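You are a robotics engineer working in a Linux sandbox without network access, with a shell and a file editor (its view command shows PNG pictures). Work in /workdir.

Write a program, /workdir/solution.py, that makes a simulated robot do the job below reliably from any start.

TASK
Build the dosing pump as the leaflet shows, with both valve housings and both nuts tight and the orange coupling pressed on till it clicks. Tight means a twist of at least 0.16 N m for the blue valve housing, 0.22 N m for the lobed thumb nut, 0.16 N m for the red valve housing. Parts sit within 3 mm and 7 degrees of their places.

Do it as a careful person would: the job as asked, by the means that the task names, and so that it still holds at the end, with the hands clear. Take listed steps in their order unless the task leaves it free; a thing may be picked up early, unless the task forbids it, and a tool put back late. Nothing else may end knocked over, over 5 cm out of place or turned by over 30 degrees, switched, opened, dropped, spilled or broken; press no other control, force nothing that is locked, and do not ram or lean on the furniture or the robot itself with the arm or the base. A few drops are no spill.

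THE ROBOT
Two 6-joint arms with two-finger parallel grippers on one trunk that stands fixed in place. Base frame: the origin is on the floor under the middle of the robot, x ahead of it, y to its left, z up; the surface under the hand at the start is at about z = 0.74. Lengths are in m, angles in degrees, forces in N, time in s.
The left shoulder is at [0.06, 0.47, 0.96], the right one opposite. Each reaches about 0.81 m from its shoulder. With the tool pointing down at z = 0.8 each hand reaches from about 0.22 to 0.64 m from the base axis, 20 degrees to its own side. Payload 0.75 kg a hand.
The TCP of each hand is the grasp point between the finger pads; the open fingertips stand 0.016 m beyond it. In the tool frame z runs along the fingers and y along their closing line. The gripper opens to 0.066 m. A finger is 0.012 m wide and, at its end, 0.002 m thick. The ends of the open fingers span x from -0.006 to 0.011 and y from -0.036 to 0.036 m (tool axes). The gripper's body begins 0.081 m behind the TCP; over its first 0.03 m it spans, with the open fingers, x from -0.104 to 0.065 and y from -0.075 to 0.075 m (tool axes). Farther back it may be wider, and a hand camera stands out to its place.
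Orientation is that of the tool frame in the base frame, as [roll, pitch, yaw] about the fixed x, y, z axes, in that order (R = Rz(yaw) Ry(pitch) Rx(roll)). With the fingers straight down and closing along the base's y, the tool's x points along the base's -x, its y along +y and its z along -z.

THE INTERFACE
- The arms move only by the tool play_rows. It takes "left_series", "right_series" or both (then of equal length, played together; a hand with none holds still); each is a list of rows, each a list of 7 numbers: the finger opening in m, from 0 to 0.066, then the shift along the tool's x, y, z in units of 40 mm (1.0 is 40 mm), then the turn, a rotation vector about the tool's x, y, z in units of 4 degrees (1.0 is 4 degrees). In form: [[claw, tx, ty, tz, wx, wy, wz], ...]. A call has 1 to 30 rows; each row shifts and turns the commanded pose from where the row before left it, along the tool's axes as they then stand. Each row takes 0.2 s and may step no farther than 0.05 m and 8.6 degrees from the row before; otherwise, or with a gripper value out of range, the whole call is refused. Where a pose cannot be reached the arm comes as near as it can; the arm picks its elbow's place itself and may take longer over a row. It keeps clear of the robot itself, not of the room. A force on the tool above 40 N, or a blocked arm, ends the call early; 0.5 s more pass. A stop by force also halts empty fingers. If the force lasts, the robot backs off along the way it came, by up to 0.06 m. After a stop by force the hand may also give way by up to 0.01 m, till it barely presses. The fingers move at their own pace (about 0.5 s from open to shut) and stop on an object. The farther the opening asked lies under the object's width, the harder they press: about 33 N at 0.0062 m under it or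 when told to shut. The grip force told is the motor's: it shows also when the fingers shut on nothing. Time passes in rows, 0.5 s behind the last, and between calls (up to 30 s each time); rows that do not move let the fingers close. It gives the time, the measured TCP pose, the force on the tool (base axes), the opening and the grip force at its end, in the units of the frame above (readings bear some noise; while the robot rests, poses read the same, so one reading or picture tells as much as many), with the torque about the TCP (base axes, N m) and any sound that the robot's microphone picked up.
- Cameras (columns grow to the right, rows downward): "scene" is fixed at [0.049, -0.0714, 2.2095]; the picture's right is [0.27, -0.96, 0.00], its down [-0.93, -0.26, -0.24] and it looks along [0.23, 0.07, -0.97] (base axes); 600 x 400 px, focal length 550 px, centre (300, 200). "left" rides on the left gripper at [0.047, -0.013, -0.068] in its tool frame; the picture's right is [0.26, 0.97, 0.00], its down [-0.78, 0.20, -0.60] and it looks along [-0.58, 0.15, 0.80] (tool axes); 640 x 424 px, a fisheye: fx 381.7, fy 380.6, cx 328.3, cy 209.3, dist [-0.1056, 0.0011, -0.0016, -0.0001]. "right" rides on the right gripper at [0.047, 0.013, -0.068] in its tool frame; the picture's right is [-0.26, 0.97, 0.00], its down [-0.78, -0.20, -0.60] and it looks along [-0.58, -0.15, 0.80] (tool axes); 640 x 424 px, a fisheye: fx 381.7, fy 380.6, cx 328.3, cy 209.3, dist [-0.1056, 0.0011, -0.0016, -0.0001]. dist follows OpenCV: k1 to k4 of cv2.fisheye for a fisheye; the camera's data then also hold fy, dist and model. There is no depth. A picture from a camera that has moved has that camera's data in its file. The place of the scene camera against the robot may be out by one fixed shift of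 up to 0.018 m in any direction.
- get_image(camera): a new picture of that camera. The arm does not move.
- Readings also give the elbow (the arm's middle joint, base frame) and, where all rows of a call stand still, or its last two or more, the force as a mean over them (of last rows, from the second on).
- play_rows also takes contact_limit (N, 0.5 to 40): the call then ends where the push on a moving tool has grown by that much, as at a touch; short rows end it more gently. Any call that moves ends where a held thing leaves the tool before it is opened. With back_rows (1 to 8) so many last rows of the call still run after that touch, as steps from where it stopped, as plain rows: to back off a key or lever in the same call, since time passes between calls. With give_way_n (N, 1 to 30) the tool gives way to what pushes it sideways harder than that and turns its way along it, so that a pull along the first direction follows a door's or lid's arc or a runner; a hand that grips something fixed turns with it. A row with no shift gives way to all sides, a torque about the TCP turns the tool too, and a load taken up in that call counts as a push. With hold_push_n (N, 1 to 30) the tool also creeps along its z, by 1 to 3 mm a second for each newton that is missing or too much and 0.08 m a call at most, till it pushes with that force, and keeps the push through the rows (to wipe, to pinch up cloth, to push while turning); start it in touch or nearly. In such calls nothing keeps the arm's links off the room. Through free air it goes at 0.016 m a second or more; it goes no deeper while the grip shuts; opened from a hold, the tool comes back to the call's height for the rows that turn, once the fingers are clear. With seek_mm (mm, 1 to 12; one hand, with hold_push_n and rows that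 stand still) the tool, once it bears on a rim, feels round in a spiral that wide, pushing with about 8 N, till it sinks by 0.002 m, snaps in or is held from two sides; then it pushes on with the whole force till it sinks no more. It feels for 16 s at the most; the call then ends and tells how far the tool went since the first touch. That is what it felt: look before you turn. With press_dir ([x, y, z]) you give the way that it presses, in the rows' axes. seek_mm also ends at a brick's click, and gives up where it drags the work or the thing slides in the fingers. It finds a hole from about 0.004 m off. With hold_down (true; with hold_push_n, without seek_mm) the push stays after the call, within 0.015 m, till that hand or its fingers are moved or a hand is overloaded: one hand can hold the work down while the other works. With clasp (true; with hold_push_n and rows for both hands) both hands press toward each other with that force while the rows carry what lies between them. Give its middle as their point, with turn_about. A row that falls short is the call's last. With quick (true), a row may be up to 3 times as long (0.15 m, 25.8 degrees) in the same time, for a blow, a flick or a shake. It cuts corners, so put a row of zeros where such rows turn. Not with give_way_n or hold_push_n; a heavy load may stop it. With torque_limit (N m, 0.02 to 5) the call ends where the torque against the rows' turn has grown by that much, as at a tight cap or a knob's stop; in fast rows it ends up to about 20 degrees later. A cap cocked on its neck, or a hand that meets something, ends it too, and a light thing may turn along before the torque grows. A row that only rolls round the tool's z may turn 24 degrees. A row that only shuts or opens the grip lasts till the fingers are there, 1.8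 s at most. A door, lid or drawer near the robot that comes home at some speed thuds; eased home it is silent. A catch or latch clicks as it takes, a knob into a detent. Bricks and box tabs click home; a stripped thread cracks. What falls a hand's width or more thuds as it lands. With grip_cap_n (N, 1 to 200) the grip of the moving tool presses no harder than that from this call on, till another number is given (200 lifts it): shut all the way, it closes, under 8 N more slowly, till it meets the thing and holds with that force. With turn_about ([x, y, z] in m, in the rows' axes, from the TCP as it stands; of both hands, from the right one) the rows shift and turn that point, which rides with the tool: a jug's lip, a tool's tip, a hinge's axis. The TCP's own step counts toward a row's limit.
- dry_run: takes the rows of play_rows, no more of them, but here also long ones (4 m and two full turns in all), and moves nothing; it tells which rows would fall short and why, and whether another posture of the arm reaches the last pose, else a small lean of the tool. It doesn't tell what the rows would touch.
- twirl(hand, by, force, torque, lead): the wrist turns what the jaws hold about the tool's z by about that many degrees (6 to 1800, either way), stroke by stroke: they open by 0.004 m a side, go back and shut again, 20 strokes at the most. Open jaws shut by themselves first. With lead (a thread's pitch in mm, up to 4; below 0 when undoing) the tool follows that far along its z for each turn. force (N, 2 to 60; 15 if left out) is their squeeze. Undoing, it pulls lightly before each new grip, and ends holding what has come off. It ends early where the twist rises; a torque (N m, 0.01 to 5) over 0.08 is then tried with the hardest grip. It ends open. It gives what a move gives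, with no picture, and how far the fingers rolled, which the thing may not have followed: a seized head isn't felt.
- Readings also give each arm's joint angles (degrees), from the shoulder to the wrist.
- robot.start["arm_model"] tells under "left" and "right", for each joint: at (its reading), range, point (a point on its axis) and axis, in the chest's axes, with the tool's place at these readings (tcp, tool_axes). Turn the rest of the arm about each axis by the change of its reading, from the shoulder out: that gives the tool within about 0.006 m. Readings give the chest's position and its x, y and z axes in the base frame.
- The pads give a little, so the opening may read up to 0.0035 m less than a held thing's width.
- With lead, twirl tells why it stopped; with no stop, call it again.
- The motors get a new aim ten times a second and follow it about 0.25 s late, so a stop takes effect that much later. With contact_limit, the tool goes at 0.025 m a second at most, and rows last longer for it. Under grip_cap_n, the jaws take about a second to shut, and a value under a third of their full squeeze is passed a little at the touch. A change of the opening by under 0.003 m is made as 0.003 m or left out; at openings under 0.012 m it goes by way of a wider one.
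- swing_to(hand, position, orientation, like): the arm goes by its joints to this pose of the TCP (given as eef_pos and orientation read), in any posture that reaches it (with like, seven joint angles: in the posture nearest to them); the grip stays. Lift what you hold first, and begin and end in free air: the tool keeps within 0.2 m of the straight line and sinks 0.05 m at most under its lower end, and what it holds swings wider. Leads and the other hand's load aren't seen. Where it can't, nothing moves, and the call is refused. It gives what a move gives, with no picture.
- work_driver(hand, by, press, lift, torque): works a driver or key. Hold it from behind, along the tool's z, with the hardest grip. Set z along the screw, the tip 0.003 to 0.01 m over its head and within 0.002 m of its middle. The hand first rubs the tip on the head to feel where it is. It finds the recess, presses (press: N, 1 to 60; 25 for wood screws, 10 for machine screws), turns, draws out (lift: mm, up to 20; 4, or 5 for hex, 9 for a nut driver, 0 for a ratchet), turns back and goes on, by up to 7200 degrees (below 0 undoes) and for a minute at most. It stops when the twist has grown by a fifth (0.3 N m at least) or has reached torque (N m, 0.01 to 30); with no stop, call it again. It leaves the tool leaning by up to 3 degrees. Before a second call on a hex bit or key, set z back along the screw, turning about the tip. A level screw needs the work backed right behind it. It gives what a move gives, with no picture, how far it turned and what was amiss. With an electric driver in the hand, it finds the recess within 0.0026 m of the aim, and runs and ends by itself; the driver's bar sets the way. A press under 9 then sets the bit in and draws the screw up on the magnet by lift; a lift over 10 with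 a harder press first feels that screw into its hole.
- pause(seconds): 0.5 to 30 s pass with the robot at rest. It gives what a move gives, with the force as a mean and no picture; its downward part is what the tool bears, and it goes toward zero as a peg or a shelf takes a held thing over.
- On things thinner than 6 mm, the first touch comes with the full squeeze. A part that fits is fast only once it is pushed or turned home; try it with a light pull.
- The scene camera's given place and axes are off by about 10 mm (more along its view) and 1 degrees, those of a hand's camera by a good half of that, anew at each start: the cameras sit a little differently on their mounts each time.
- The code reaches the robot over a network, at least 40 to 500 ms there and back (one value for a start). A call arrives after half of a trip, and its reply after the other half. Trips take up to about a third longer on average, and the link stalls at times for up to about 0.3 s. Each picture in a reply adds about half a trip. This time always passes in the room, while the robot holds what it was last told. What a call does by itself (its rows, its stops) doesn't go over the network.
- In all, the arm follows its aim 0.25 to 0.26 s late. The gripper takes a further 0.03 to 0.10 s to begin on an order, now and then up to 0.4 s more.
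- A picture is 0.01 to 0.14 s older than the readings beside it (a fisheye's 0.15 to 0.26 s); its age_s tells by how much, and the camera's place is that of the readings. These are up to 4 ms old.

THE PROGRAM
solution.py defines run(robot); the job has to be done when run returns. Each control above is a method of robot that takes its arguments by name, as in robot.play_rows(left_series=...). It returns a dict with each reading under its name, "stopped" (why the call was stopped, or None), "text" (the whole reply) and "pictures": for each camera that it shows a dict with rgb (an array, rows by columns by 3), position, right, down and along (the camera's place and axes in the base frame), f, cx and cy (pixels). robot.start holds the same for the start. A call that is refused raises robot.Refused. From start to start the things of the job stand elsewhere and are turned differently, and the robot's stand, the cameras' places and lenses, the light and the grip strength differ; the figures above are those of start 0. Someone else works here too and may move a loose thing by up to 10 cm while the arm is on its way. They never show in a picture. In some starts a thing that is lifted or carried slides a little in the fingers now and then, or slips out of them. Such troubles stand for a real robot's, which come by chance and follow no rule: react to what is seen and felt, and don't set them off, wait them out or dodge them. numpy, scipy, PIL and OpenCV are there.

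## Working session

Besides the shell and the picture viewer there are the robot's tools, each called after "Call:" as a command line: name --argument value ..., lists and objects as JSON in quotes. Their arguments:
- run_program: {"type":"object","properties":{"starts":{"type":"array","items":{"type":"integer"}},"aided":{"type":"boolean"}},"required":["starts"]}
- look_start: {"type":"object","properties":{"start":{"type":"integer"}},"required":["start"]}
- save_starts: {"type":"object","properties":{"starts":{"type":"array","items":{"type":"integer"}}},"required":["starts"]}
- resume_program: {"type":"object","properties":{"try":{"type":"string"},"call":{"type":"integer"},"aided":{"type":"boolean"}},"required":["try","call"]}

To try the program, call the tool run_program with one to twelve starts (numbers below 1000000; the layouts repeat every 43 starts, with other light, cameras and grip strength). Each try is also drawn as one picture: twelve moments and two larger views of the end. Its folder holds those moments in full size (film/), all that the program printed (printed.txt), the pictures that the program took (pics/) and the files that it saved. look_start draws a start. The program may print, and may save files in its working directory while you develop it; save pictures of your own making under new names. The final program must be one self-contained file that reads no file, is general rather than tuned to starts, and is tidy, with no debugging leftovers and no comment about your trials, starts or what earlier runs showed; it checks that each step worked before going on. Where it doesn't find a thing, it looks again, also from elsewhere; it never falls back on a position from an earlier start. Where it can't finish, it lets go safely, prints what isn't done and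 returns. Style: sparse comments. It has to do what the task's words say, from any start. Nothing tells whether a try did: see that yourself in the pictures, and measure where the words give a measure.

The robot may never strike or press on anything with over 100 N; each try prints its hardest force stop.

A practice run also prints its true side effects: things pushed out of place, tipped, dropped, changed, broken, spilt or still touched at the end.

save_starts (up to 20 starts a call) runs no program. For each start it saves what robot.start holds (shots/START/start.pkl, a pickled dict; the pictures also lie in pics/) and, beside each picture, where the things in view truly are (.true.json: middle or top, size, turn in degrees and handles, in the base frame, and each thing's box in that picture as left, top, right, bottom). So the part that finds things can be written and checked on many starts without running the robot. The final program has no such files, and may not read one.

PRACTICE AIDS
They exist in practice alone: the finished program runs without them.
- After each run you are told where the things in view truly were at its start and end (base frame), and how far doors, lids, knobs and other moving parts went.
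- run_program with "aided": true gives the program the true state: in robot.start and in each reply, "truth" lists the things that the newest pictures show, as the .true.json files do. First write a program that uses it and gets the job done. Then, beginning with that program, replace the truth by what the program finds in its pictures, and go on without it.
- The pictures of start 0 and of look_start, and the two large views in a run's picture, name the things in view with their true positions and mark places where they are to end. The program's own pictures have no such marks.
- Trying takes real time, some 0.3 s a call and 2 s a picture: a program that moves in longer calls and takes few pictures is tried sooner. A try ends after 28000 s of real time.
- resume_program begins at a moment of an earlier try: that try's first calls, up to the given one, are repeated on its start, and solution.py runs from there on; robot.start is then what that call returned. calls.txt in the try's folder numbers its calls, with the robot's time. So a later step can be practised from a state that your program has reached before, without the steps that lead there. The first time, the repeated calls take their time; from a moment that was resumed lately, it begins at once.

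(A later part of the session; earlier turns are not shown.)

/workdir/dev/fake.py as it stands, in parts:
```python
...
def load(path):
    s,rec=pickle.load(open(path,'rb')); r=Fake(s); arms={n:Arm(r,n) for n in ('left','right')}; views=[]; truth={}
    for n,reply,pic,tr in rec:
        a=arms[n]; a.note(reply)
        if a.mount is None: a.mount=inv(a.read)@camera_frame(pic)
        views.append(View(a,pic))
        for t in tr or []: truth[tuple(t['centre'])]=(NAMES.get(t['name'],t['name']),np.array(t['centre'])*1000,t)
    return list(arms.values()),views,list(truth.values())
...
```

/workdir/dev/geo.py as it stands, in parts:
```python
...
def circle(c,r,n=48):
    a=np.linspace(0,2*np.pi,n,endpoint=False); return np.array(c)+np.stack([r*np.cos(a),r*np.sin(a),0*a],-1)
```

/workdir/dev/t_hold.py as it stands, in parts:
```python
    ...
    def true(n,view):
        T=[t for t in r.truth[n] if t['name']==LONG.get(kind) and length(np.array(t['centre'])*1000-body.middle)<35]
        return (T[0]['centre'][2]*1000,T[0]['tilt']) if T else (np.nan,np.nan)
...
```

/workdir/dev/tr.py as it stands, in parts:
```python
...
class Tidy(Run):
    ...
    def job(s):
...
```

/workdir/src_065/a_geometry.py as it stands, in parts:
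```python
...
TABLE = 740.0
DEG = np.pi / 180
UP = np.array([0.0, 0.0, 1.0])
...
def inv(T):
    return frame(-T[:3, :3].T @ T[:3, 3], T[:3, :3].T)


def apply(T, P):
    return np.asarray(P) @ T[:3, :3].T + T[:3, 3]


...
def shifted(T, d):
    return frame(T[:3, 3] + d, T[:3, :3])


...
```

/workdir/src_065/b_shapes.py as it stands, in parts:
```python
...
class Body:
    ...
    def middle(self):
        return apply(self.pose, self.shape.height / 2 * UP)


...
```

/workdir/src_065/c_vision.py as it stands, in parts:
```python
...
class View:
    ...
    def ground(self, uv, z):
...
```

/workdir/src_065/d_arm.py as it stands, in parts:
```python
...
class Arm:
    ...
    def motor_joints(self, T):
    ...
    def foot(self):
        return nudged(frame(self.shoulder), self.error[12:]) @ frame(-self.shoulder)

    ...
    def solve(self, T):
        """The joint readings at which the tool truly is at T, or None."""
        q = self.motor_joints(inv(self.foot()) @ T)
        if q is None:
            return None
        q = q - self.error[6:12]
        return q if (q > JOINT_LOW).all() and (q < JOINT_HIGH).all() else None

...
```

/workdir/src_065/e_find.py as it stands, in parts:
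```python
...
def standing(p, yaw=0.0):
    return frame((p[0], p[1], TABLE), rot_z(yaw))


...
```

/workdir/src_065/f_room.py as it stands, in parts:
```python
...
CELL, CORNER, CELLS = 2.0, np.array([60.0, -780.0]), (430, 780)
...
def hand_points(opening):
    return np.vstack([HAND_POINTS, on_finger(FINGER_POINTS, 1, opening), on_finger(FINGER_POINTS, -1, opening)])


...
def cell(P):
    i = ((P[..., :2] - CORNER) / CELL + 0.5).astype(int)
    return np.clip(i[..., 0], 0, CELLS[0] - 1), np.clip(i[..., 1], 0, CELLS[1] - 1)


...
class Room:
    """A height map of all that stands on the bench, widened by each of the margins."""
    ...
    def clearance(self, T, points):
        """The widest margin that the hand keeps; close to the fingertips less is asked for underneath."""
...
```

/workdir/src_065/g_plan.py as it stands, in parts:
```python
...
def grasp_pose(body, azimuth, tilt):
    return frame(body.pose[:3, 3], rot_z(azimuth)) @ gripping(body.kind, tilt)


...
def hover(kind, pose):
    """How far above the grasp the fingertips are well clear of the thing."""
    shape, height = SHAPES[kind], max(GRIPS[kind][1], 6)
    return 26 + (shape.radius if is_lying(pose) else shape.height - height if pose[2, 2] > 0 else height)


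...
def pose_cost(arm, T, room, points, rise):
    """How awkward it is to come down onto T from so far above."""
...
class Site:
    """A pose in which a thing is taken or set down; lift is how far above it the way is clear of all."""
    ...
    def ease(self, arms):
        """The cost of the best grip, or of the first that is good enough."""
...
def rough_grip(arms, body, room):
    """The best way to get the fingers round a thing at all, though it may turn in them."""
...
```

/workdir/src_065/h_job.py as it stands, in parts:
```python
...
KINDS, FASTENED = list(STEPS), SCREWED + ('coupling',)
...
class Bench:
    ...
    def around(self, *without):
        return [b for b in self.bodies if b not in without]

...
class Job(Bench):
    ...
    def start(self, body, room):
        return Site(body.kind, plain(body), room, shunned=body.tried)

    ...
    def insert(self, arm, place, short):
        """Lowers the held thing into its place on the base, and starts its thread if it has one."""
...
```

```bash
cd /workdir; sed -n 2060,2475p solution.py
```

```text
    def start(self, body, room):
        return Site(body.kind, plain(body), room, shunned=body.tried)

    def ease(self, body, others):
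        return self.start(body, Room(self.ground, others)).ease(self.arms)

    def ease_at(self, body, kind):
        """How hard the thing will be to get at during the step for this kind."""
        waiting = [b for b in self.loose if b is not body and KINDS.index(b.kind) >= KINDS.index(kind)]
        return self.ease(body, waiting + self.around(*self.loose) + self.foreseen(kind))

    def relay(self, body, move):
        self.pick(body, move)
        self.set_down(move.arm, move.site)
        body.tried = []

    def stow(self, body, *shunned):
        """Moves a thing to an open place, neither before the base nor by the shunned; tells whether there was a way."""
        goal = self.site(body.kind, STEPS[body.kind][0][0], self.room(*self.loose, *self.fitted))
        kept_free = [Body('base', self.origin @ frame((-x, 0, 0))) for x in (0, 60, 120)]
        room = Room(self.ground, self.bodies + self.foreseen(body.kind) + kept_free + list(shunned))
        move = first_move(self.arms, body, self.start(body, self.room(body)), goal, room, False)
        if move:
            self.relay(body, move)
        return move is not None

    def unblock(self, site, without, measure=None, spared=()):
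        """Moves the loose thing that is most in the hand's way at a site, or one that blocks that; tells whether it did."""
        def cost(*gone):
            there = site.among(self.room(*without, *gone))
            return measure(there) if measure else there.ease(self.arms)

        now, spared = cost(), (*without, *spared)
        if now < 13 or not (least := cost(*self.loose)) < now - 4:
            return False
        near = sorted((b for b in self.loose if b not in spared), key=lambda b: length(b.middle - site.pose[:3, 3]))[:6]
        effects = {b: (cost(b), -cost(*(other for other in self.loose if other is not b))) for b in near}
        culprits = [b for b in sorted(near, key=effects.get) if effects[b][0] < now - 1 or -effects[b][1] > least + 1][:3]
        return (any(self.stow(b) for b in culprits)
                or any(self.unblock(self.start(b, self.room(b)), [b], spared=spared) for b in culprits))

    def drags(self, dragged, body):
        """Shifts of the base or the yoke to let the hand get at a thing, with their costs, ways and what is in those."""
        firm = Room(self.ground, [b for b in (self.base, body) if b is not dragged])
        for size, angle in product((20, 35, 50, 65), np.arange(90, 450 if dragged is body else 271, 22.5) * DEG):
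            shift = size * rot_z(angle)[:, 0]
            way = [Body(dragged.kind, shifted(dragged.pose, t * shift)) for t in (0.5, 1)]
            if firm.meets(way) or (dragged is self.base and not self.haulers(shift)):
                continue
            if dragged is body:
                ease = max(self.ease(there, self.around(*self.loose)) for there in way)
                way += [Body('web', there.pose @ frame((0, y, 0))) for there in way for y in (WEB_Y, -WEB_Y)]
            else:
                ease = self.ease(body, way[1:] + self.fitted)
            swept = Room(np.zeros_like(self.ground), way)
            blockers = [b for b in self.loose if b is not body and swept.meets([b])]
            yield ease + size / 20 + 3 * len(blockers), shift, way, blockers

    def make_way(self, body):
        """Moves a neighbour that keeps the hand from a thing, or else drags the bare base or the yoke aside."""
        if self.ease(body, self.around(*self.loose)) < np.inf:
            return self.unblock(self.start(body, self.room(body)), [body])
        for dragged in [self.base] * bool(self.todo['seal']) + [body] * (body.kind == 'yoke'):
            cost, shift, way, blockers = min(self.drags(dragged, body), key=front, default=(np.inf, None, None, None))
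            if cost < np.inf and all(self.stow(b, *way) for b in blockers):
                if dragged is body:
                    self.drag_yoke(body, shift)
                else:
                    self.drag_base(shift)
                    self.stow(body)
                return True
        return False

    def clear_ahead(self, kind):
        """Moves the parts to open places that would be hard to get at once the pump has grown by this step."""
        for body in list(self.loose):
            for _ in range(3):
                if self.ease_at(body, body.kind) < 13:
                    break
                now = self.ease(body, self.around(body))
                if any(self.ease_at(body, k) < now - 1 for k in KINDS[KINDS.index(kind):KINDS.index(body.kind) + 1]):
                    break
                if self.stow(body) or now < np.inf or not self.make_way(body):
                    break
        back = gap(self.base.pose, self.origin)[:3] * [1, 1, 0]
        if length(back) > 36 and self.todo['seal'] and self.haulers(back):
            self.drag_base(back - 25 * unit(back))

    def fetch(self, kind):
        """Picks up a thing of this kind, handing it across the bench if need be; tells the move and its place."""
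        places = self.todo[kind]
        for _ in range(8):
            if not any(b.kind == kind for b in self.loose):
                self.loose.append(self.look_for(kind, self.base.middle, self.bodies))
            stock = [b for b in self.loose if b.kind == kind]
            starts, sites = [self.start(b, self.room(b)) for b in stock], [self.site(kind, y, self.room(*stock)) for y in places]
            cost = np.array([[min(Move(self.arms, start, site).cost, 25) for site in sites] for start in starts])
            i, j = min(zip(*linear_sum_assignment(cost)), key=lambda pair: cost[pair])
            body = stock[i]
            if cost[i, j] > 14 and self.unblock(sites[j], [body]):
                continue
            move = first_move(self.arms, body, starts[i], sites[j], self.room(body))
            if move is None:
                if not (self.make_way(body) or self.unblock(sites[j], [body], lambda site: site.scarcity(self.arms))
                        or self.snatch(body)):
                    self.strays.append(body)
                    break
            elif move.site is sites[j]:
                self.pick(body, move)
                return move, places[j]
            else:
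                self.relay(body, move)
        raise Trouble(f'no way to bring the {NAMES[kind]} to its place')

    # Fitting

    def insert(self, arm, place, short):
        """Lowers the held thing into its place on the base, and starts its thread if it has one."""
        kind = arm.held.kind
        _, home, entry, clear = STEPS[kind]

        def aim(z, aside=(0, 0)):
            T = self.base.pose @ place
            return shifted(T, rot_z(heading(arm.shoulder - T[:3, 3])) @ np.r_[aside, z - home])

        top = clear + 16
        self.go(arm, aim(top) @ inv(arm.grasp))
        for aside in ASIDES[:7 if kind in SCREWED else 1 if kind == 'cage' else 5] * (entry >= home):
            view, before = self.check_hold(arm), self.base.pose
            if not self.find_base(arm, view) or length(gap(before, self.base.pose)[:2]) > 8:
                self.go(arm, aim(top) @ inv(arm.grasp))
                self.check_hold(arm)
            if has_slid(arm):
                raise Trouble(f'the {NAMES[kind]} has slid in the fingers')
            for z in sorted({clear, entry}, reverse=True):
                if z < top:
                    arm.approach(aim(z + 2 + short * (z < home), aside) @ inv(arm.grasp), arm.grasp[:3, 3], 0.8)
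            if not grips(arm, arm.held):
                raise Trouble(f'the {NAMES[kind]} is not in the fingers')
            if entry >= home and not self.lower(arm, aim(home + short, aside), entry - home - short):
                arm.rise(max(entry + 12 - self.level(arm), 12))
                top = self.level(arm) + 4
            elif kind not in SCREWED or self.start_thread(arm, aim(home)):
                return
            else:
                top = clear + 16
                arm.rise(top - self.level(arm))
                self.go(arm, aim(top) @ inv(arm.grasp))
        raise Trouble(f'the {NAMES[kind]} does not go in')

    def level(self, arm):
        return (arm.pose @ arm.grasp)[2, 3] - self.base.pose[2, 3]

    def lower(self, arm, goal, depth):
        """Pushes lightly down and feels for the way in at a rim; tells whether the thing is in far enough to be let go."""
        def off():
            return gap(goal, arm.pose @ arm.grasp)

        def upright():
            self.check_hold(arm)
            return length(off()[3:5]) < 10 * DEG and (arm.seen > 0.4 or kind not in SLACK)

        kind = arm.held.kind
        # Feeling round would tip a nut, or the seat under a cage; a cage drops into place by itself.
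        seeks, slack = {'nut': (0, 3), 'cage': (0, 5)}.get(kind, (2, SLACK.get(kind, np.clip(depth / 3, 1.6, 2.5))))
        while True:
            before = off()[2]
            arm.press(3, rows=int(np.clip(before / 3 + 4, 4, 16)))
            stuck = off()[2] > max(slack, before - 3)
            if stuck and not seeks:
                return off()[2] < depth - 10 and upright()
            if stuck:
                arm.press(4, seek_mm=3)
                seeks, slack = seeks - 1, max(slack, min(0.75 * depth, 2.8))
            if length(off()[:2]) > (3.3 if kind == 'nut' else 4.5 if off()[2] > depth - 4 else 8):
                return off()[2] < depth - 10 and upright()
            if (stuck or off()[2] <= slack) and not upright():
                return False
            if off()[2] <= slack:
                return True

    def stroke(self, arm, body, angle, near):
        """Turns the gripped thing on, in small steps once it is near tight; tells the greatest twist."""
        first, start, twist, tight = arm.pose, arm.azimuth, 0.0, TIGHT[body.kind]
        if not near:
            options = dict(hold_push_n=3, press_dir=arm.down().tolist()) if body.turned < 400 * DEG else {}
            done = arm.swing(body.middle, -angle, rest=2, torque_limit=0.25, **options)
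            twist = arm.moment[2] if done else max(arm.moment[2], 0.25)
        if near or twist > NEAR_TIGHT:
            arm.grip(0, grip_cap_n=200)
            twist, slack = 0.0, 0
            while twist < tight and turn_since(arm, start) < angle - 3 * DEG and slack < 8:
                if not arm.swing(body.middle, -5 * DEG, first, rest=2):
                    break
                twist, slack = max(twist, arm.moment[2]), (slack + 1) * (arm.moment[2] < 0.15)
            twist *= slack < 8
        body.turned += turn_since(arm, start)
        height = max(STEPS[body.kind][1] - PITCH[body.kind] * body.turned / (2 * np.pi), RESTS[body.kind])
        body.pose = frame(np.r_[body.pose[:2, 3], self.base.pose[2, 3] + height], body.pose[:3, :3])
        return twist

    def get_over(self, body):
        """Brings a hand over a thing that is to be turned; tells the stroke and the azimuth at which the hand is."""
        for arm, tilt, start, angle in strokes(self.arms, body, self.room(body))[:5]:
            for azimuth in start - np.arange(0, angle - 10 * DEG, 10 * DEG):
                with suppress(Trouble):
                    above = shifted(grasp_pose(body, azimuth, tilt), hover(body.kind, body.pose) * UP)
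                    self.go(arm, above, GRIPS[body.kind][0] + 9)
                    return arm, tilt, start, angle, azimuth
        raise Trouble(f'no way to get at the {NAMES[body.kind]}')

    def screw(self, body, most=np.inf, near=False):
        """Turns a thing that sits on its thread until it is tight, or has had the most turn that it is to get."""
        squeeze, rise = GRIPS[body.kind][2], hover(body.kind, body.pose)
        arm, tilt, start, angle, azimuth = self.get_over(body)
        body.tight, limit = False, min(most, body.turned + 3200 * DEG)
        for _ in range(150):
            if body.turned > limit - 20 * DEG:
                break
            view = self.look(arm)
            if not self.locate(view) or abs(turn_since(arm, azimuth)) > 20 * DEG:
                arm.rise(rise)
                self.find_base(arm, self.look(arm))
                arm, tilt, start, angle, azimuth = self.get_over(body)
            goal = grasp_pose(body, azimuth, tilt)
            for _ in range(3):
                arm.approach(goal, pad(body.kind), 1.4)
                if length(gap(arm.pose, goal)[:3]) < 5:
                    arm.grip(0, grip_cap_n=squeeze)
                    break
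                arm.relax()
                arm.rise(10)
            if arm.asked > 0 or not grips(arm, body):
                self.let_go(arm, body)
                arm.rise(rise)
                self.inspect(arm, body)
                raise Trouble(f'the fingers did not get round the {NAMES[body.kind]}')
            twist = self.stroke(arm, body, min(angle + azimuth - start, limit - body.turned), near)
            self.let_go(arm, body)
            near, body.tight, azimuth = twist > NEAR_TIGHT, twist >= TIGHT[body.kind], start
            if body.tight:
                break
            arm.swing(body.middle, turn_since(arm, start))
        arm.rise(rise)
        self.inspect(arm, body)
        if not body.tight and limit < most:
            raise Trouble(f'the {NAMES[body.kind]} does not get tight')

    def fasten(self, kind):
        """Clicks the coupling on, or tightens; the nuts in turn, until neither gives any more."""
        bodies = [b for b in self.fitted if b.kind == kind]
        if kind == 'coupling':
            return self.click(bodies[0])
        if kind == 'nut' and bodies[0].turned < FIRST_NUT - 30 * DEG and not bodies[0].tight:
            self.screw(bodies[0], FIRST_NUT)
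        for k in range(6 * (not self.todo[kind])):
            body = bodies[-1 - k % len(bodies)]
            before = body.turned
            self.screw(body, near=body.tight)
            if len(bodies) == 1 or (k > 0 and body.turned - before < 90 * DEG):
                return

    def click(self, body):
        """Presses ever harder; as the robot stops at 40 N, later tries add the last newtons in one short shove."""
        arm, way = best_press(self.arms, body, self.room(body))
        for gentle, speed in ((37, 12), (28, 12), (28, 18), (24, 24)):
            self.go(arm, shifted(press_pose(body, *way), 18 * UP))
            self.locate(self.look(arm))
            arm.grip(0, grip_cap_n=200)
            arm.approach(shifted(press_pose(body, *way), 1.5 * UP), TIP, 0.8)
            start = apply(arm.pose, TIP)
            for force in [f for f in (5, 8, 12, 16, 20, 24, 28, 31, 34, 37) if f <= gentle] + [50, 60]:
                done = arm.bear(force, TIP, speed)
                body.tight = any(sound in arm.reply['text'] for sound in ('snap', 'click'))
                if body.tight or not done or length(apply(arm.pose, TIP) - start) > 11:
                    break
            arm.command([arm.joints])
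            arm.rise(20)
            arm.grip(OPEN)
            if body.tight:
                body.pose = self.spot(0, RESTS['coupling'])
            self.inspect(arm, body)
            if body.tight:
                return
        raise Trouble('the coupling does not click')

    def inspect(self, arm, body):
        """Makes sure that a thing is in its place, from aside too if the first look leaves doubt."""
        high = []
        for view in self.glances(arm, self.look(arm), body, self.around(body)):
            self.locate(view)
            (rise, support), own = self.gauge(view, body), Patch(view, body).own
            if rise > 3.5 and body.kind not in FASTENED + ('seal',):
                high += [rise] * bool(support > 0.45 and own > 0.2)
            elif own > (0.15 if body.kind == 'seal' or support > 0.4 else 1 if STOCK[body.kind][1] in ('pale', 'clear') else 0.5):
                return
        self.fitted.remove(body)
        self.todo[body.kind].append(self.place_of(body))
        if high:
            self.loose.append(Body(body.kind, shifted(body.pose, np.median(high) * UP)))
        else:
            self.lose(body)
            self.unsure = True
        raise Trouble(f'the {NAMES[body.kind]} is not in its place')

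    def place_of(self, body):
        return min(STEPS[body.kind][0], key=lambda y: length(self.spot(y, 0)[:3, 3] - body.middle))

    def review(self):
        """Makes sure of the uppermost thing at each place on the base, as a mishap may have knocked it off."""
        for body in {self.place_of(body): body for body in self.fitted}.values():
            if body.kind not in FASTENED and all(length((b.middle - body.middle)[:2]) > 25 for b in self.loose):
                if arm := self.watch(body, body.pose[2, 3] + body.shape.height):
                    self.inspect(arm, body)
        self.unsure = False

    def start_thread(self, arm, goal):
        """Gives the held thing its first turn and tells whether it has caught; a nut is tried with a light pull."""
        body = arm.held
        body.pose, body.turned = goal, 0.0
        self.stroke(arm, body, first_stroke(arm, body, self.room(body)), False)
        level = self.level(arm)
        if body.kind == 'nut':
            arm.press(-3, rows=12)
        return self.level(arm) < level + 4

    def install(self, kind):
        move, y = self.fetch(kind)
        arm, body = move.arm, move.arm.held
        goal, short = self.goal(arm, move.site)
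        place = inv(self.base.pose) @ goal
        try:
            self.insert(arm, place, short)
        except Trouble:
            # A thing that slips out of the fingers right over its place may fall into it.
            arm.grip(0, rows=4)
            if grips(arm, body) or length(gap(self.base.pose @ place, arm.pose @ arm.grasp)[:2]) > 30:
                raise
        body.pose = self.spot(y, RESTS[kind]) if kind in ('ball', 'seal') else self.base.pose @ place
        self.loose.remove(body)
        self.fitted.append(body)
        self.todo[kind].remove(y)
        self.let_go(arm, body)
        arm.rise(hover(kind, body.pose))
        self.inspect(arm, body)

    def recover(self):
        """Frees the hands after a step has failed; what they still hold goes back on the bench."""
        for arm in self.arms:
            if "robot's body" in arm.reply['text']:
                arm.rows([arm.read, shifted(arm.read, [12, 0, 30])])
            body = arm.held
            if body:
                self.unsure = True
                arm.grip(0, rows=4)
                body.pose = arm.pose @ arm.grasp
                if grips(arm, body):
                    self.put_back(arm)
                else:
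                    arm.held = None
                    self.lose(body)
            if arm.asked == 0:
                arm.relax()
                arm.grip(arm.opening + 9)
                arm.rise(30)

    def unfinished(self, kind):
        return bool(self.todo[kind]) or (kind in FASTENED and not all(b.tight for b in self.fitted if b.kind == kind))

    def progress(self):
        return sum(1 + body.turned // (2 * np.pi) for body in self.fitted)

    def build(self):
        failures = best = 0
        while kind := next(filter(self.unfinished, KINDS), None):
            try:
                self.recover()
                if self.unsure:
                    self.review()
                self.find_strays()
                if self.todo[kind]:
                    self.clear_ahead(kind)
                    self.install(kind)
                if kind in FASTENED:
                    self.fasten(kind)
                if not self.unfinished(kind):
                    print(f'Done: {NAMES[kind]}.')
            except Trouble as trouble:
                print(f'Trouble: {trouble}.')
                failures, best = 1 + failures * (self.progress() <= best), max(best, self.progress())
                if failures > 6 or 'to be seen' in str(trouble):
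                    raise

    def withdraw(self):
        for _ in range(3):
            try:
                self.recover()
            except Trouble as trouble:
                print(f'While clearing up: {trouble}.')
        for arm in self.arms:
            try:
                self.travel(arm, arm.true_at(arm.home()))
            except Trouble:
                arm.rise(80)


def run(robot):
    job = Job(robot)
    try:
        job.survey()
        job.build()
        print('The pump is built.')
    except Trouble as trouble:
        print(f'Stopped: {trouble}. Not done:', ', '.join(NAMES[kind] for kind in STEPS if job.unfinished(kind)))
    finally:
        job.withdraw()
```

```bash
cd /workdir; cat > /tmp/t1.py <<'E'
import sys; sys.path.insert(0,'/workdir/dev')
from tr import *
r=Tidy('066_start1040'); job=r.job()
print([(b.kind,b.middle.round()) for b in job.loose])
b=max([b for b in job.loose if b.kind=='cage'],key=lambda b:b.middle[0])
off=b.middle-[709,269,751]; print(off)
b.pose=standing(np.array([768,252,751])+off)
room=Room(job.ground,job.around(b)); arm=job.arms[0]
pts=hand_points(44)
for tilt in np.arange(4,13)*7.2:
    row=[]
    for az in (-48,-36,-24,-12,0,12,24):
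        T=grasp_pose(b,az*DEG,tilt*DEG); q=arm.solve(T); h=arm.solve(shifted(T,hover('cage',b.pose)*UP))
        qq=arm.motor_joints(inv(arm.foot())@T)
        row.append('%s%s k%2d z%3.0f c%4.0f q1 %s'%('L' if q is not None else '-','H' if h is not None else '-',room.clearance(T,pts),apply(T,pts)[:,2].min()-TABLE,pose_cost(arm,T,room,pts,34),'--' if qq is None else '%.0f/%.0f'%(qq[1]/DEG,qq[2]/DEG)))
    print('%.0f'%tilt,' | '.join(row))
g=job.ground.copy()
img=np.clip((g-TABLE+20)*2,0,255).astype(np.uint8)
img=cv2.cvtColor(img,cv2.COLOR_GRAY2BGR); c=cell(b.middle); cv2.circle(img,(int(c[1]),int(c[0])),6,(0,0,255),1)
cv2.imwrite('/tmp/a.png',img[::-1,::-1])
E
python3 /tmp/t1.py; python3 - <<'E'
import pickle,glob
s=pickle.load(open(sorted(glob.glob('/workdir/shots/*/start.pkl'))[0],'rb'))
print(s['arm_model']['left'])
E
```

```text
[('blue', array([314., 285., 765.])), ('cage', array([716., 269., 752.])), ('cage', array([411., 362., 752.])), ('gland', array([ 533., -433.,  757.])), ('yoke', array([ 394., -217.,  745.])), ('nut', array([ 594., -353.,  752.])), ('nut', array([ 635., -259.,  752.])), ('sleeve', array([ 318., -455.,  751.])), ('spacer', array([ 448., -423.,  746.])), ('barrel', array([499., 478., 777.])), ('seat', array([641., 378., 750.])), ('seat', array([353., 186., 750.])), ('red', array([647., 141., 761.])), ('spacer', array([550.,  97., 746.])), ('seal', array([529., 205., 744.])), ('coupling', array([ 614., -159.,  753.])), ('piston', array([ 428., -518.,  806.])), ('ball', array([424., 108., 748.])), ('ball', array([496., 372., 748.]))]
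[7.13 0.01 0.65]
29 -- k18 z  8 c inf q1 -- | -- k18 z  8 c inf q1 -- | -- k18 z  8 c inf q1 -- | -- k18 z  8 c inf q1 -- | -- k18 z  8 c inf q1 -- | -- k18 z  8 c inf q1 -- | -- k12 z  8 c inf q1 --
36 -- k18 z  8 c inf q1 -- | -- k18 z  8 c inf q1 -- | -- k18 z  8 c inf q1 -- | -- k18 z  8 c inf q1 -- | -- k18 z  8 c inf q1 -- | -- k18 z  8 c inf q1 -- | -- k12 z  8 c inf q1 --
43 -- k18 z  7 c inf q1 -- | -- k18 z  7 c inf q1 -- | -- k18 z  7 c inf q1 -- | -- k18 z  7 c inf q1 -- | -- k18 z  7 c inf q1 -- | -- k18 z  7 c inf q1 -- | -- k12 z  7 c inf q1 --
50 -- k18 z  7 c inf q1 -- | -- k18 z  7 c inf q1 79/23 | -- k18 z  7 c inf q1 73/35 | -- k18 z  7 c inf q1 73/36 | -- k18 z  7 c inf q1 77/27 | -- k18 z  7 c inf q1 -- | -- k12 z  7 c inf q1 --
58 -- k 5 z  7 c inf q1 -- | -- k 5 z  7 c inf q1 75/37 | -H k 5 z  7 c inf q1 71/45 | -- k 5 z  7 c inf q1 71/45 | -- k 5 z  7 c inf q1 73/39 | -- k 5 z  7 c inf q1 -- | -- k 5 z  7 c inf q1 --
65 -- k 0 z -5 c inf q1 85/19 | -- k 0 z -5 c inf q1 74/43 | -- k 0 z -5 c inf q1 71/50 | -- k 0 z -5 c inf q1 70/51 | -- k 0 z -5 c inf q1 73/45 | -- k 0 z -5 c inf q1 81/28 | -- k 0 z -5 c inf q1 --
72 -- k 0 z-18 c inf q1 85/24 | -- k 0 z-18 c inf q1 75/45 | -- k 0 z-18 c inf q1 72/53 | -- k 0 z-18 c inf q1 72/53 | -- k 0 z-18 c inf q1 74/47 | -- k 0 z-18 c inf q1 82/31 | -- k 0 z-18 c inf q1 --
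79 -- k 0 z-30 c inf q1 89/22 | -- k 0 z-30 c inf q1 78/45 | -- k 0 z-30 c inf q1 75/53 | -- k 0 z-30 c inf q1 74/53 | -- k 0 z-30 c inf q1 77/47 | -- k 0 z-30 c inf q1 85/30 | -- k 0 z-30 c inf q1 --
86 -- k 0 z-41 c inf q1 -- | -- k 0 z-41 c inf q1 82/42 | -- k 0 z-41 c inf q1 79/50 | -- k 0 z-41 c inf q1 78/51 | -- k 0 z-41 c inf q1 81/44 | -- k 0 z-41 c inf q1 91/23 | -- k 0 z-41 c inf q1 --
{'at': [59.69, 9.79, 0.0, 73.55, 0.0, 97.4, 59.64], 'range': [[-175.0, 175.0], [-104.0, 70.0], [0.0, 0.0], [2.0, 178.0], [-175.0, 175.0], [-105.0, 126.0], [-175.0, 175.0]], 'point': [[0.06, 0.47, -0.0481], [0.06, 0.47, 0.0], [0.06, 0.47, 0.0], [0.1154, 0.3753, 0.2855], [0.2156, 0.2038, 0.3087], [0.2657, 0.1181, 0.3203], [0.2651, 0.1192, 0.2156]], 'axis': [[0.0, 0.0, -1.0], [0.8633, 0.5047, 0.0], [0.0, 0.0, 0.0], [0.8633, 0.5047, 0.0], [-0.5013, 0.8575, -0.1161], [0.8633, 0.5047, 0.0], [0.0065, -0.0111, 0.9999]], 'slides': [False, False, False, False, False, False, False], 'tcp': [0.2645, 0.1203, 0.1206], 'tool_axes': [[-1.0, 0.0001, 0.0057], [0.0001, 0.9999, 0.0111], [-0.0057, 0.0111, -0.9999]]}
```

```bash
cd /workdir; grep -n "Trouble\|Done" runs/066_start1020/printed.txt | head -40; head -c 600 runs/066_start1020/calls.txt; ls runs/066_start1020/pics/*.png | wc -l; cat dev/mont.py
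```

```text
1:Done: seat.
2:Done: ball.
3:Trouble: the cage is no longer there.
4:Done: cage.
5:Done: blue housing.
6:Done: red housing.
7:Done: seal.
8:Done: barrel.
9:Done: piston.
10:Done: gland.
11:Done: yoke.
12:Done: spacer.
13:Trouble: the nut does not go in.
14:Trouble: the place for the nut is not free.
15:Trouble: the place for the nut is not free.
16:Trouble: the nut does not stand.
17:Done: nut.
18:Done: sleeve.
19:Done: coupling.
1 4.5 s play_rows
2 6.7 s play_rows
3 9.1 s play_rows
4 9.9 s get_image
5 12.4 s play_rows
6 13.1 s get_image
7 16.2 s play_rows
8 16.9 s get_image
9 20.2 s play_rows
10 20.9 s get_image
11 24.0 s play_rows
12 24.7 s get_image
13 27.6 s play_rows
14 28.3 s get_image
15 31.8 s play_rows
16 32.5 s get_image
17 36.8 s play_rows
18 37.5 s get_image
19 40.4 s play_rows
20 41.1 s get_image
21 46.0 s play_rows
22 46.7 s get_image
23 49.8 s play_rows
24 52.3 s play_rows
25 53.0 s get_image
26 55.5 s play_rows
27 56.2 s get_image
28 59.3 s play_rows
29 60.0 s get_image
30 63.3 s play_rows
31 64.0 s get239
import sys,glob
from PIL import Image, ImageDraw
def mont(files,out,cols=3,scale=1.0,rot=False):
    ims=[Image.open(f).convert('RGB') for f in files]
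    if rot: ims=[i.rotate(180) for i in ims]
    ims=[i.resize((int(i.width*scale),int(i.height*scale)),Image.LANCZOS) for i in ims]
    w=max(i.width for i in ims);h=max(i.height for i in ims)
    W=Image.new('RGB',(w*cols,h*((len(ims)+cols-1)//cols)))
    for k,(m,f) in enumerate(zip(ims,files)):
        ImageDraw.Draw(m).text((3,3),f.split('/')[-1],fill=(255,255,0))
        W.paste(m,(k%cols*w,k//cols*h))
    W.save(out)
if __name__=='__main__':
    mont(sys.argv[4:],'/tmp/a.png',int(sys.argv[1]),float(sys.argv[2]),sys.argv[3]=='r')
```

```bash
cd /workdir; ls runs/066_start1020/pics/*.png | sed 's/.*\///; s/_right.png//; s/_left.png/L/' | sort -n | tr '\n' ' '; echo
```

```text
000 000L 000_scene.png 005L 008L 010L 013L 015L 018L 020L 023L 025L 028L 032 034 037 039 042 044 047 050 052 055 062 070 073 077 092 117 127 129 133 146 156 159 162 171 176 182 189 192 197 207 211 217 223 226 230 247 251 259 264 267 281 285 291L 297 300 303 309 318 321 325 334 338 345L 353L 356L 359L 372L 377L 384 390 393 396 410 416 419 432 439 449 457 464 471 480 493 500 507 513 524 532 538 545 555 562 568 579 591 597 603 609 618 632 638 646 650 653 663 669 673 685 695 701 709 719 727 735 746 754 762 775 788 804 809 815 818 822 835 840 846 849 852 864 868 873 880 883 886 895 900 904 912 915 918 926 931 935 942 945 948 951 954 965 970 975 981 984 987 994 998 1002 1011 1014 1017 1023 1027 1032 1040 1043 1046 1051 1058 1066 1076 1080 1087 1101 1109 1121 1130 1139 1151 1154 1157 1160 1163 1166 1169 1172 1176 1182 1186 1189 1195 1201 1204 1216 1226 1235 1244 1253 1261 1273 1280 1287 1290 1294 1300 1306 1310 1322 1332 1340 1352 1361 1371 1380 1392 1400 1429 1432 1498 1514 1517 1530 1535 1543 1545 1548 1556 1561 1565 1572 1575 1578 1585 1590 1593 1609 
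```

```bash
cd /workdir; P=runs/066_start1020/pics; python3 dev/mont.py 5 0.5 r $(for n in 1014 1017 1023 1027 1032 1040 1043 1046 1051 1058 1066 1076 1080 1087 1101 1109 1121 1130 1139 1151 1154 1157 1160 1163 1166 1169 1172 1176 1182 1186 1189 1195 1201 1204 1216; do echo $P/${n}_right.png; done)
```

```text
(no output)
```

View /tmp/a.png

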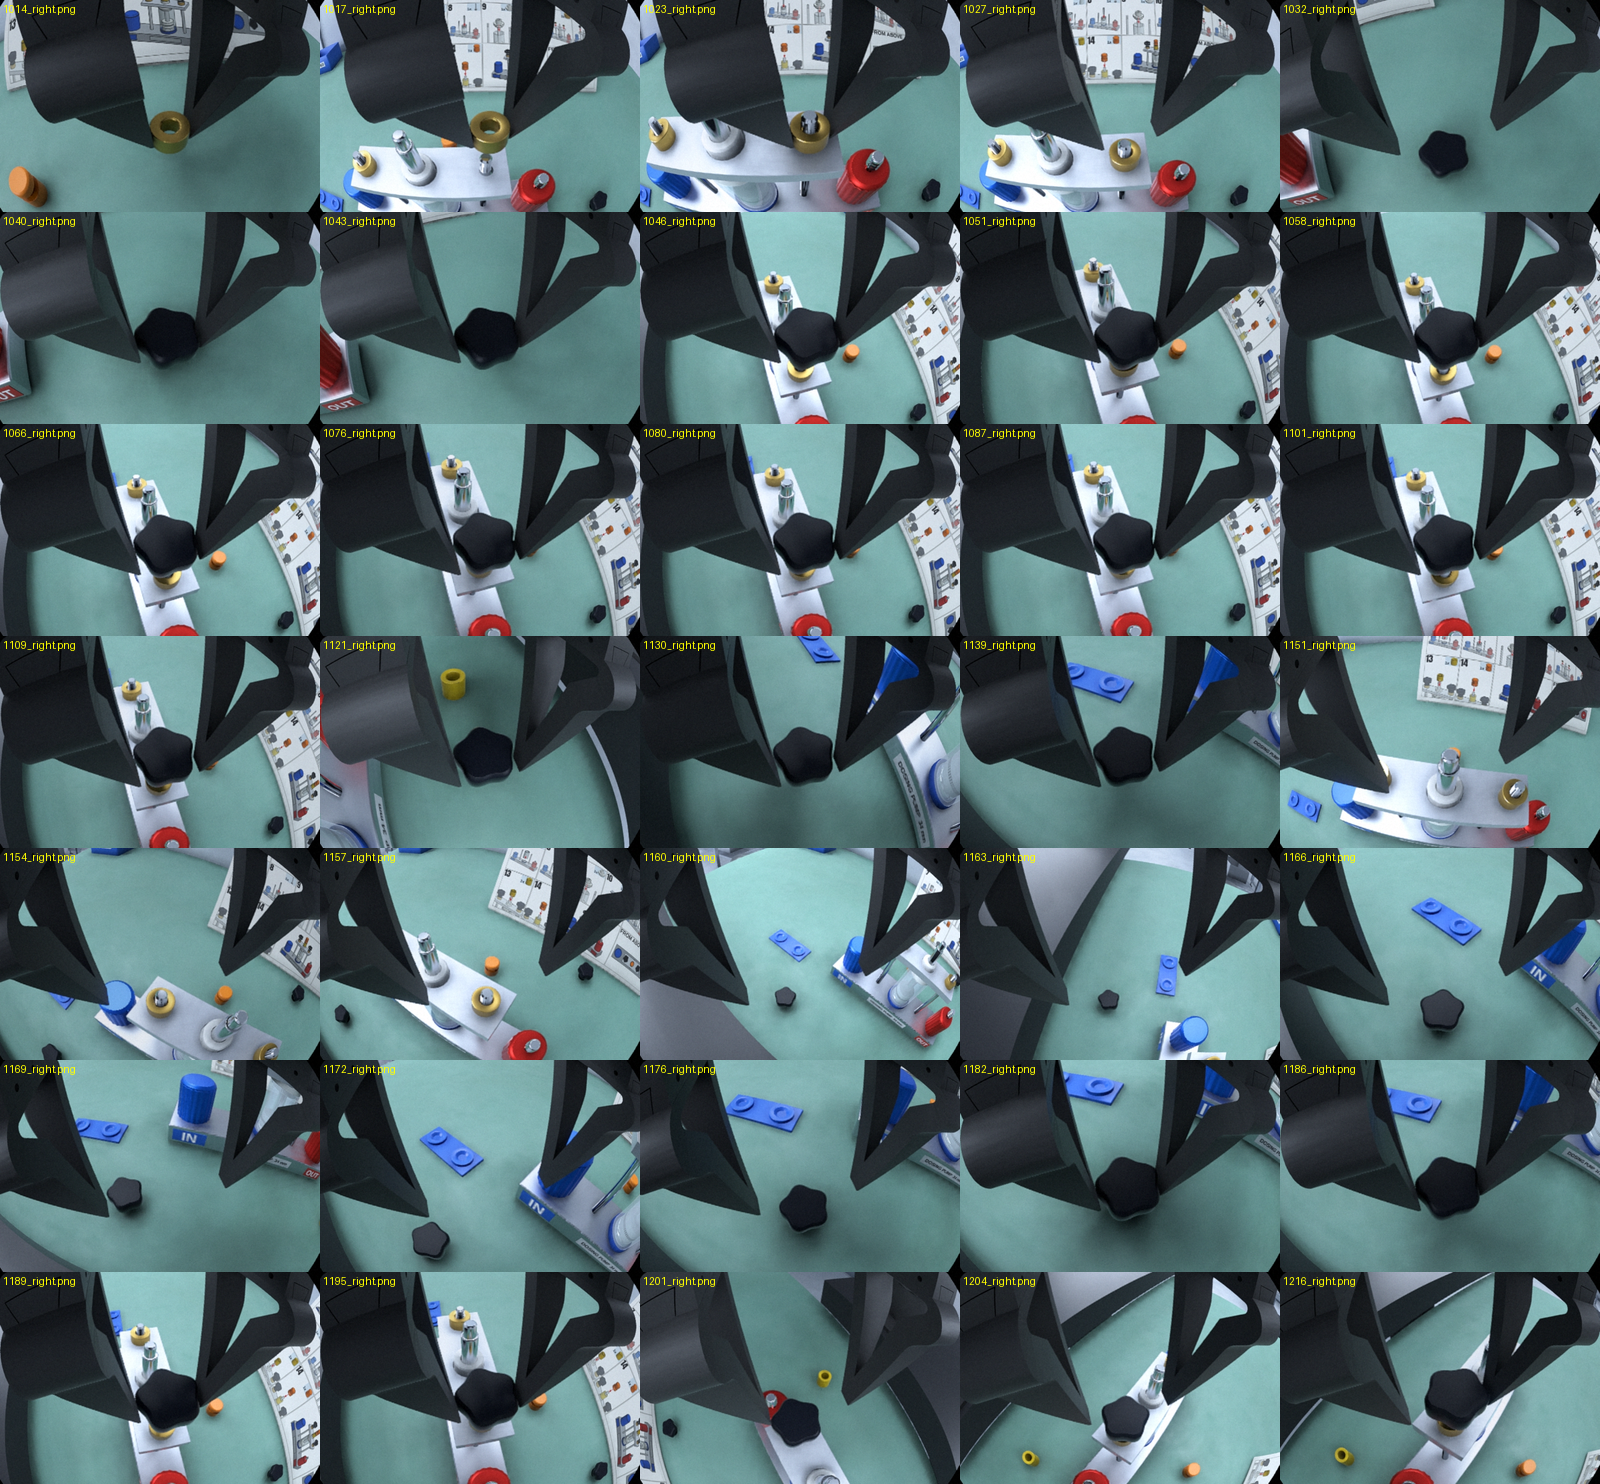

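```bash
cd /workdir; F=""; for s in 1000 1003 1007 1010 1014 1017 1020 1023 1034 1037 1042; do F="$F $(ls runs/066_start$s/pics/*t.png | sed 's/\(.*\/\)\([0-9]*\)\(_.*\)/\2 \1\2\3/' | sort -n | tail -1 | cut -d' ' -f2)"; done; python3 dev/mont.py 4 0.62 r $F; grep -il "crack\|thud" runs/066_*/printed.txt runs/066_*/calls.txt; ls shots | wc -l; ls shots/$(ls shots | head -1)/pics; python3 - <<'E'
import glob,json,numpy as np
R={}
for d in glob.glob('/workdir/shots/*'):
    n=int(d.split('/')[-1])%43
    for f in glob.glob(d+'/**/*.true.json',recursive=True):
        t=json.load(open(f)); 
        items=t if isinstance(t,list) else t.get('things',t)
        for o in items:
            m=o.get('middle')
            if m and m[2]<0.82: R.setdefault(n,{})[(o['name'],round(m[0],2),round(m[1],2))]=min(np.hypot(m[0]-.06,m[1]-s*.47) for s in (1,-1))
print(len(R))
far=sorted([(round(v,3),n,k[0]) for n in R for k,v in R[n].items() if v>.66],reverse=True); print(far)
a=np.linspace(0,np.pi,200)
for lim in (.725,.738,.752):
    print(lim,sum((v+.06*np.cos(a)>lim).mean() for v,n,k in far if 'rest' not in k)/len(R)/19)
E
```

```text
20
000_left.json
000_left.png
000_left.true.json
000_right.json
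000_right.png
000_right.true.json
000_scene.json
000_scene.png
000_scene.true.json
0
[]Traceback (most recent call last):
  File "<stdin>", line 15, in <module>
ZeroDivisionError: division by zero
```

View /tmp/a.png

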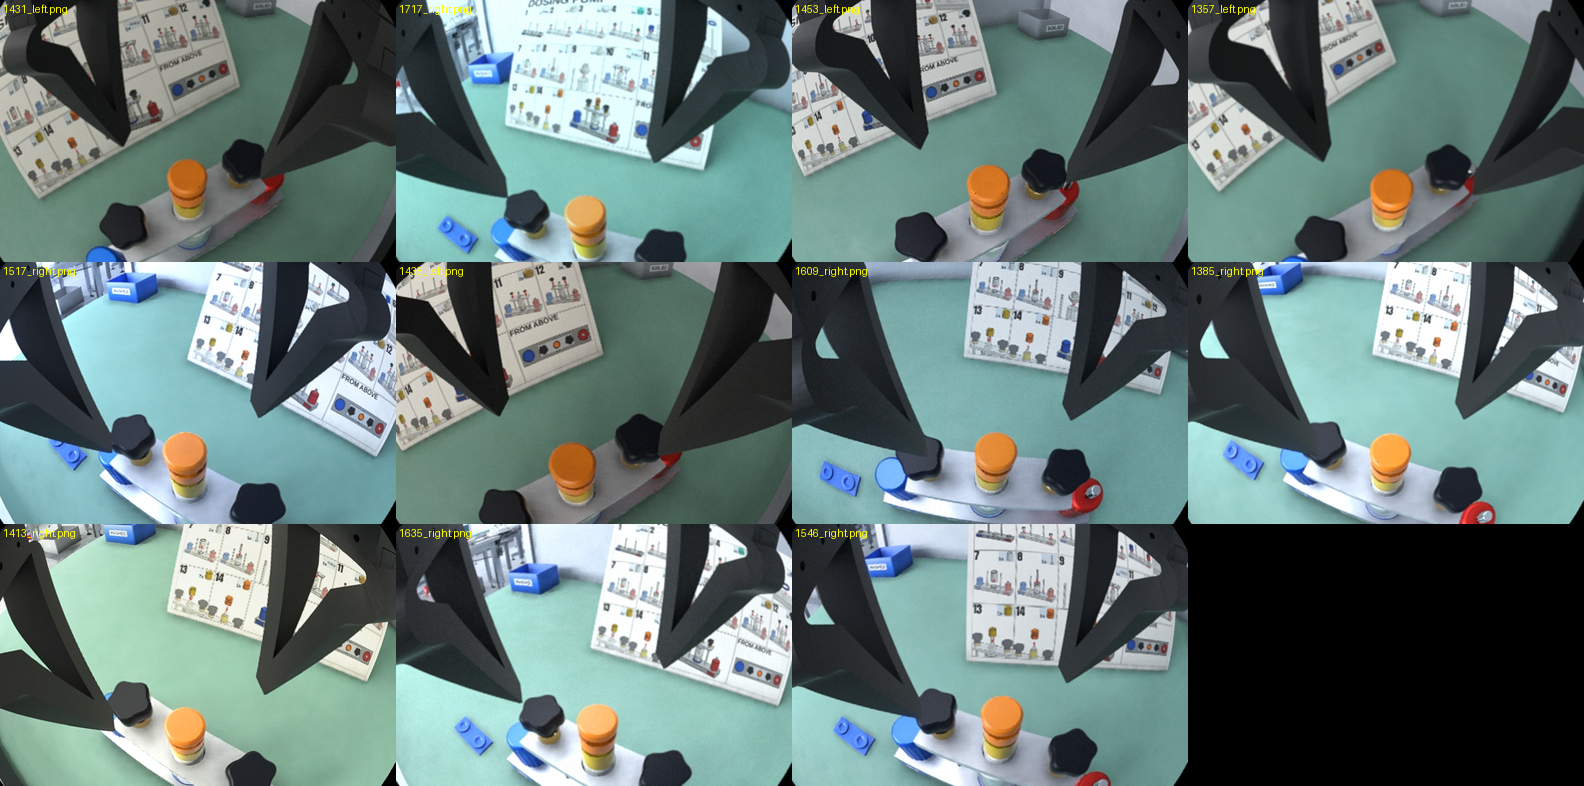

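```bash
cd /workdir; head -c 500 shots/$(ls shots | head -1)/pics/000_scene.true.json; echo; python3 - <<'E'
import glob,json,numpy as np
R={}
for d in glob.glob('/workdir/shots/*'):
    n=int(d.split('/')[-1])%43
    for f in glob.glob(d+'/**/*.true.json',recursive=True):
        t=json.load(open(f))
        items=t if isinstance(t,list) else t.get('things',t)
        for o in items:
            for k,m in o.items():
                if k.startswith('middle'):
                    R.setdefault(n,{})[(str(o.get('name')),round(m[0],2),round(m[1],2))]=min(np.hypot(m[0]-.06,m[1]-s*.47) for s in (1,-1))
print(len(R))
far=sorted([(round(v,3),n,k[0]) for n in R for k,v in R[n].items() if v>.66],reverse=True); print(far)
a=np.linspace(0,np.pi,200)
for lim in (.725,.738,.752):
    print(lim,sum((v+.06*np.cos(a)>lim).mean() for v,n,k in far if 'rest' not in k)/max(len(R),1)/19)
E
```

```text
{"time_s": 0.0, "things": [{"name": "valve seat", "centre": [0.314, -0.034, 0.75], "size": [0.024, 0.024, 0.02], "yaw": -112.0, "tilt": 0, "foot_top_z": [0.74, 0.76], "box": [314, 238, 323, 248]}, {"name": "ball cage", "centre": [0.251, -0.158, 0.751], "size": [0.024, 0.024, 0.023], "yaw": 132.0, "tilt": 0, "foot_top_z": [0.74, 0.763], "box": [353, 272, 363, 282]}, {"name": "brass spacer", "centre": [0.586, -0.173, 0.745], "size": [0.02, 0.02, 0.011], "yaw": 118.0, "tilt": 0, "foot_top_z": [0.74
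0
[]
0.725 0.0
0.738 0.0
0.752 0.0
```

```bash
cd /workdir; python3 - <<'E'
import glob,json,numpy as np
R={}
for d in glob.glob('/workdir/shots/*'):
    n=int(d.split('/')[-1])%43
    for f in glob.glob(d+'/**/*.true.json',recursive=True):
        for o in json.load(open(f))['things']:
            m=o.get('centre')
            if m: R.setdefault(n,{})[(o['name'],round(m[0],2),round(m[1],2))]=min(np.hypot(m[0]-.06,m[1]-s*.47) for s in (1,-1))
print(len(R))
far=sorted([(float(round(v,3)),n,k[0]) for n in R for k,v in R[n].items() if v>.64],reverse=True); print(far)
a=np.linspace(0,np.pi,200)
for lim in (.725,.738,.752):
    print(lim,sum((v+.06*np.cos(a)>lim).mean() for v,n,k in far if 'rest' not in k)/max(len(R),1)/19)
E
cat > /tmp/t2.py <<'E'
import sys; sys.path.insert(0,'/workdir/dev')
from tr import *
r=Tidy('066_start1040'); job=r.job(); arm=job.arms[0]; print(arm.error[6:12]/DEG, arm.error[12:15], arm.error[15:]/DEG)
for a in job.arms: a.error=np.zeros(18)
room=Room(np.full(CELLS,TABLE,np.float32),[])
for kind in KINDS:
    out=[]
    for f in (lambda b: Site(kind,b.pose,room).ease([arm])<np.inf, lambda b: rough_grip([arm],b,room) is not None):
        lo,hi=600,800
        while hi-lo>2:
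            m=(lo+hi)/2
            b=Body(kind,standing(np.array([60+m,470,0]),np.pi/2*(kind=='yoke')))
            if f(b): lo=m
            else: hi=m
        out.append(round(lo))
    print(kind,out)
E
python3 /tmp/t2.py
```

```text
20
[(0.724, 10, 'ball cage'), (0.716, 1, 'brass spacer'), (0.712, 1, 'stroke sleeve'), (0.711, 3, 'rod gland'), (0.709, 14, 'valve ball'), (0.694, 15, 'valve seat'), (0.691, 17, 'rod gland'), (0.689, 7, 'valve ball'), (0.688, 12, 'pump barrel'), (0.685, 5, 'valve ball'), (0.682, 5, 'brass spacer'), (0.681, 18, 'rod gland'), (0.679, 10, 'stroke sleeve'), (0.679, 8, 'ball cage'), (0.675, 6, 'ball cage'), (0.674, 7, 'barrel seal'), (0.664, 14, 'brass spacer'), (0.664, 9, 'valve seat'), (0.663, 0, 'barrel seal'), (0.661, 14, 'blue valve housing'), (0.661, 9, 'lobed thumb nut'), (0.659, 6, 'stroke sleeve'), (0.656, 9, 'valve ball'), (0.651, 16, 'barrel seal'), (0.648, 0, 'pump piston'), (0.647, 17, 'lobed thumb nut'), (0.643, 14, 'ball cage')]
0.725 0.01319736842105263
0.738 0.008407894736842106
0.752 0.003947368421052632
[-0.55  0.07 -0.38  2.83 -1.81 -0.56] [-1.27 -1.9   1.16] [ 0.25  0.12 -0.38]
seat [733, 731]
ball [730, 730]
cage [733, 731]
blue [739, 738]
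red [739, 741]
seal [733, 730]
barrel [755, 744]
piston [764, 759]
gland [738, 733]
yoke [730, 730]
spacer [730, 730]
nut [731, 730]
sleeve [731, 731]
coupling [730, 731]
```

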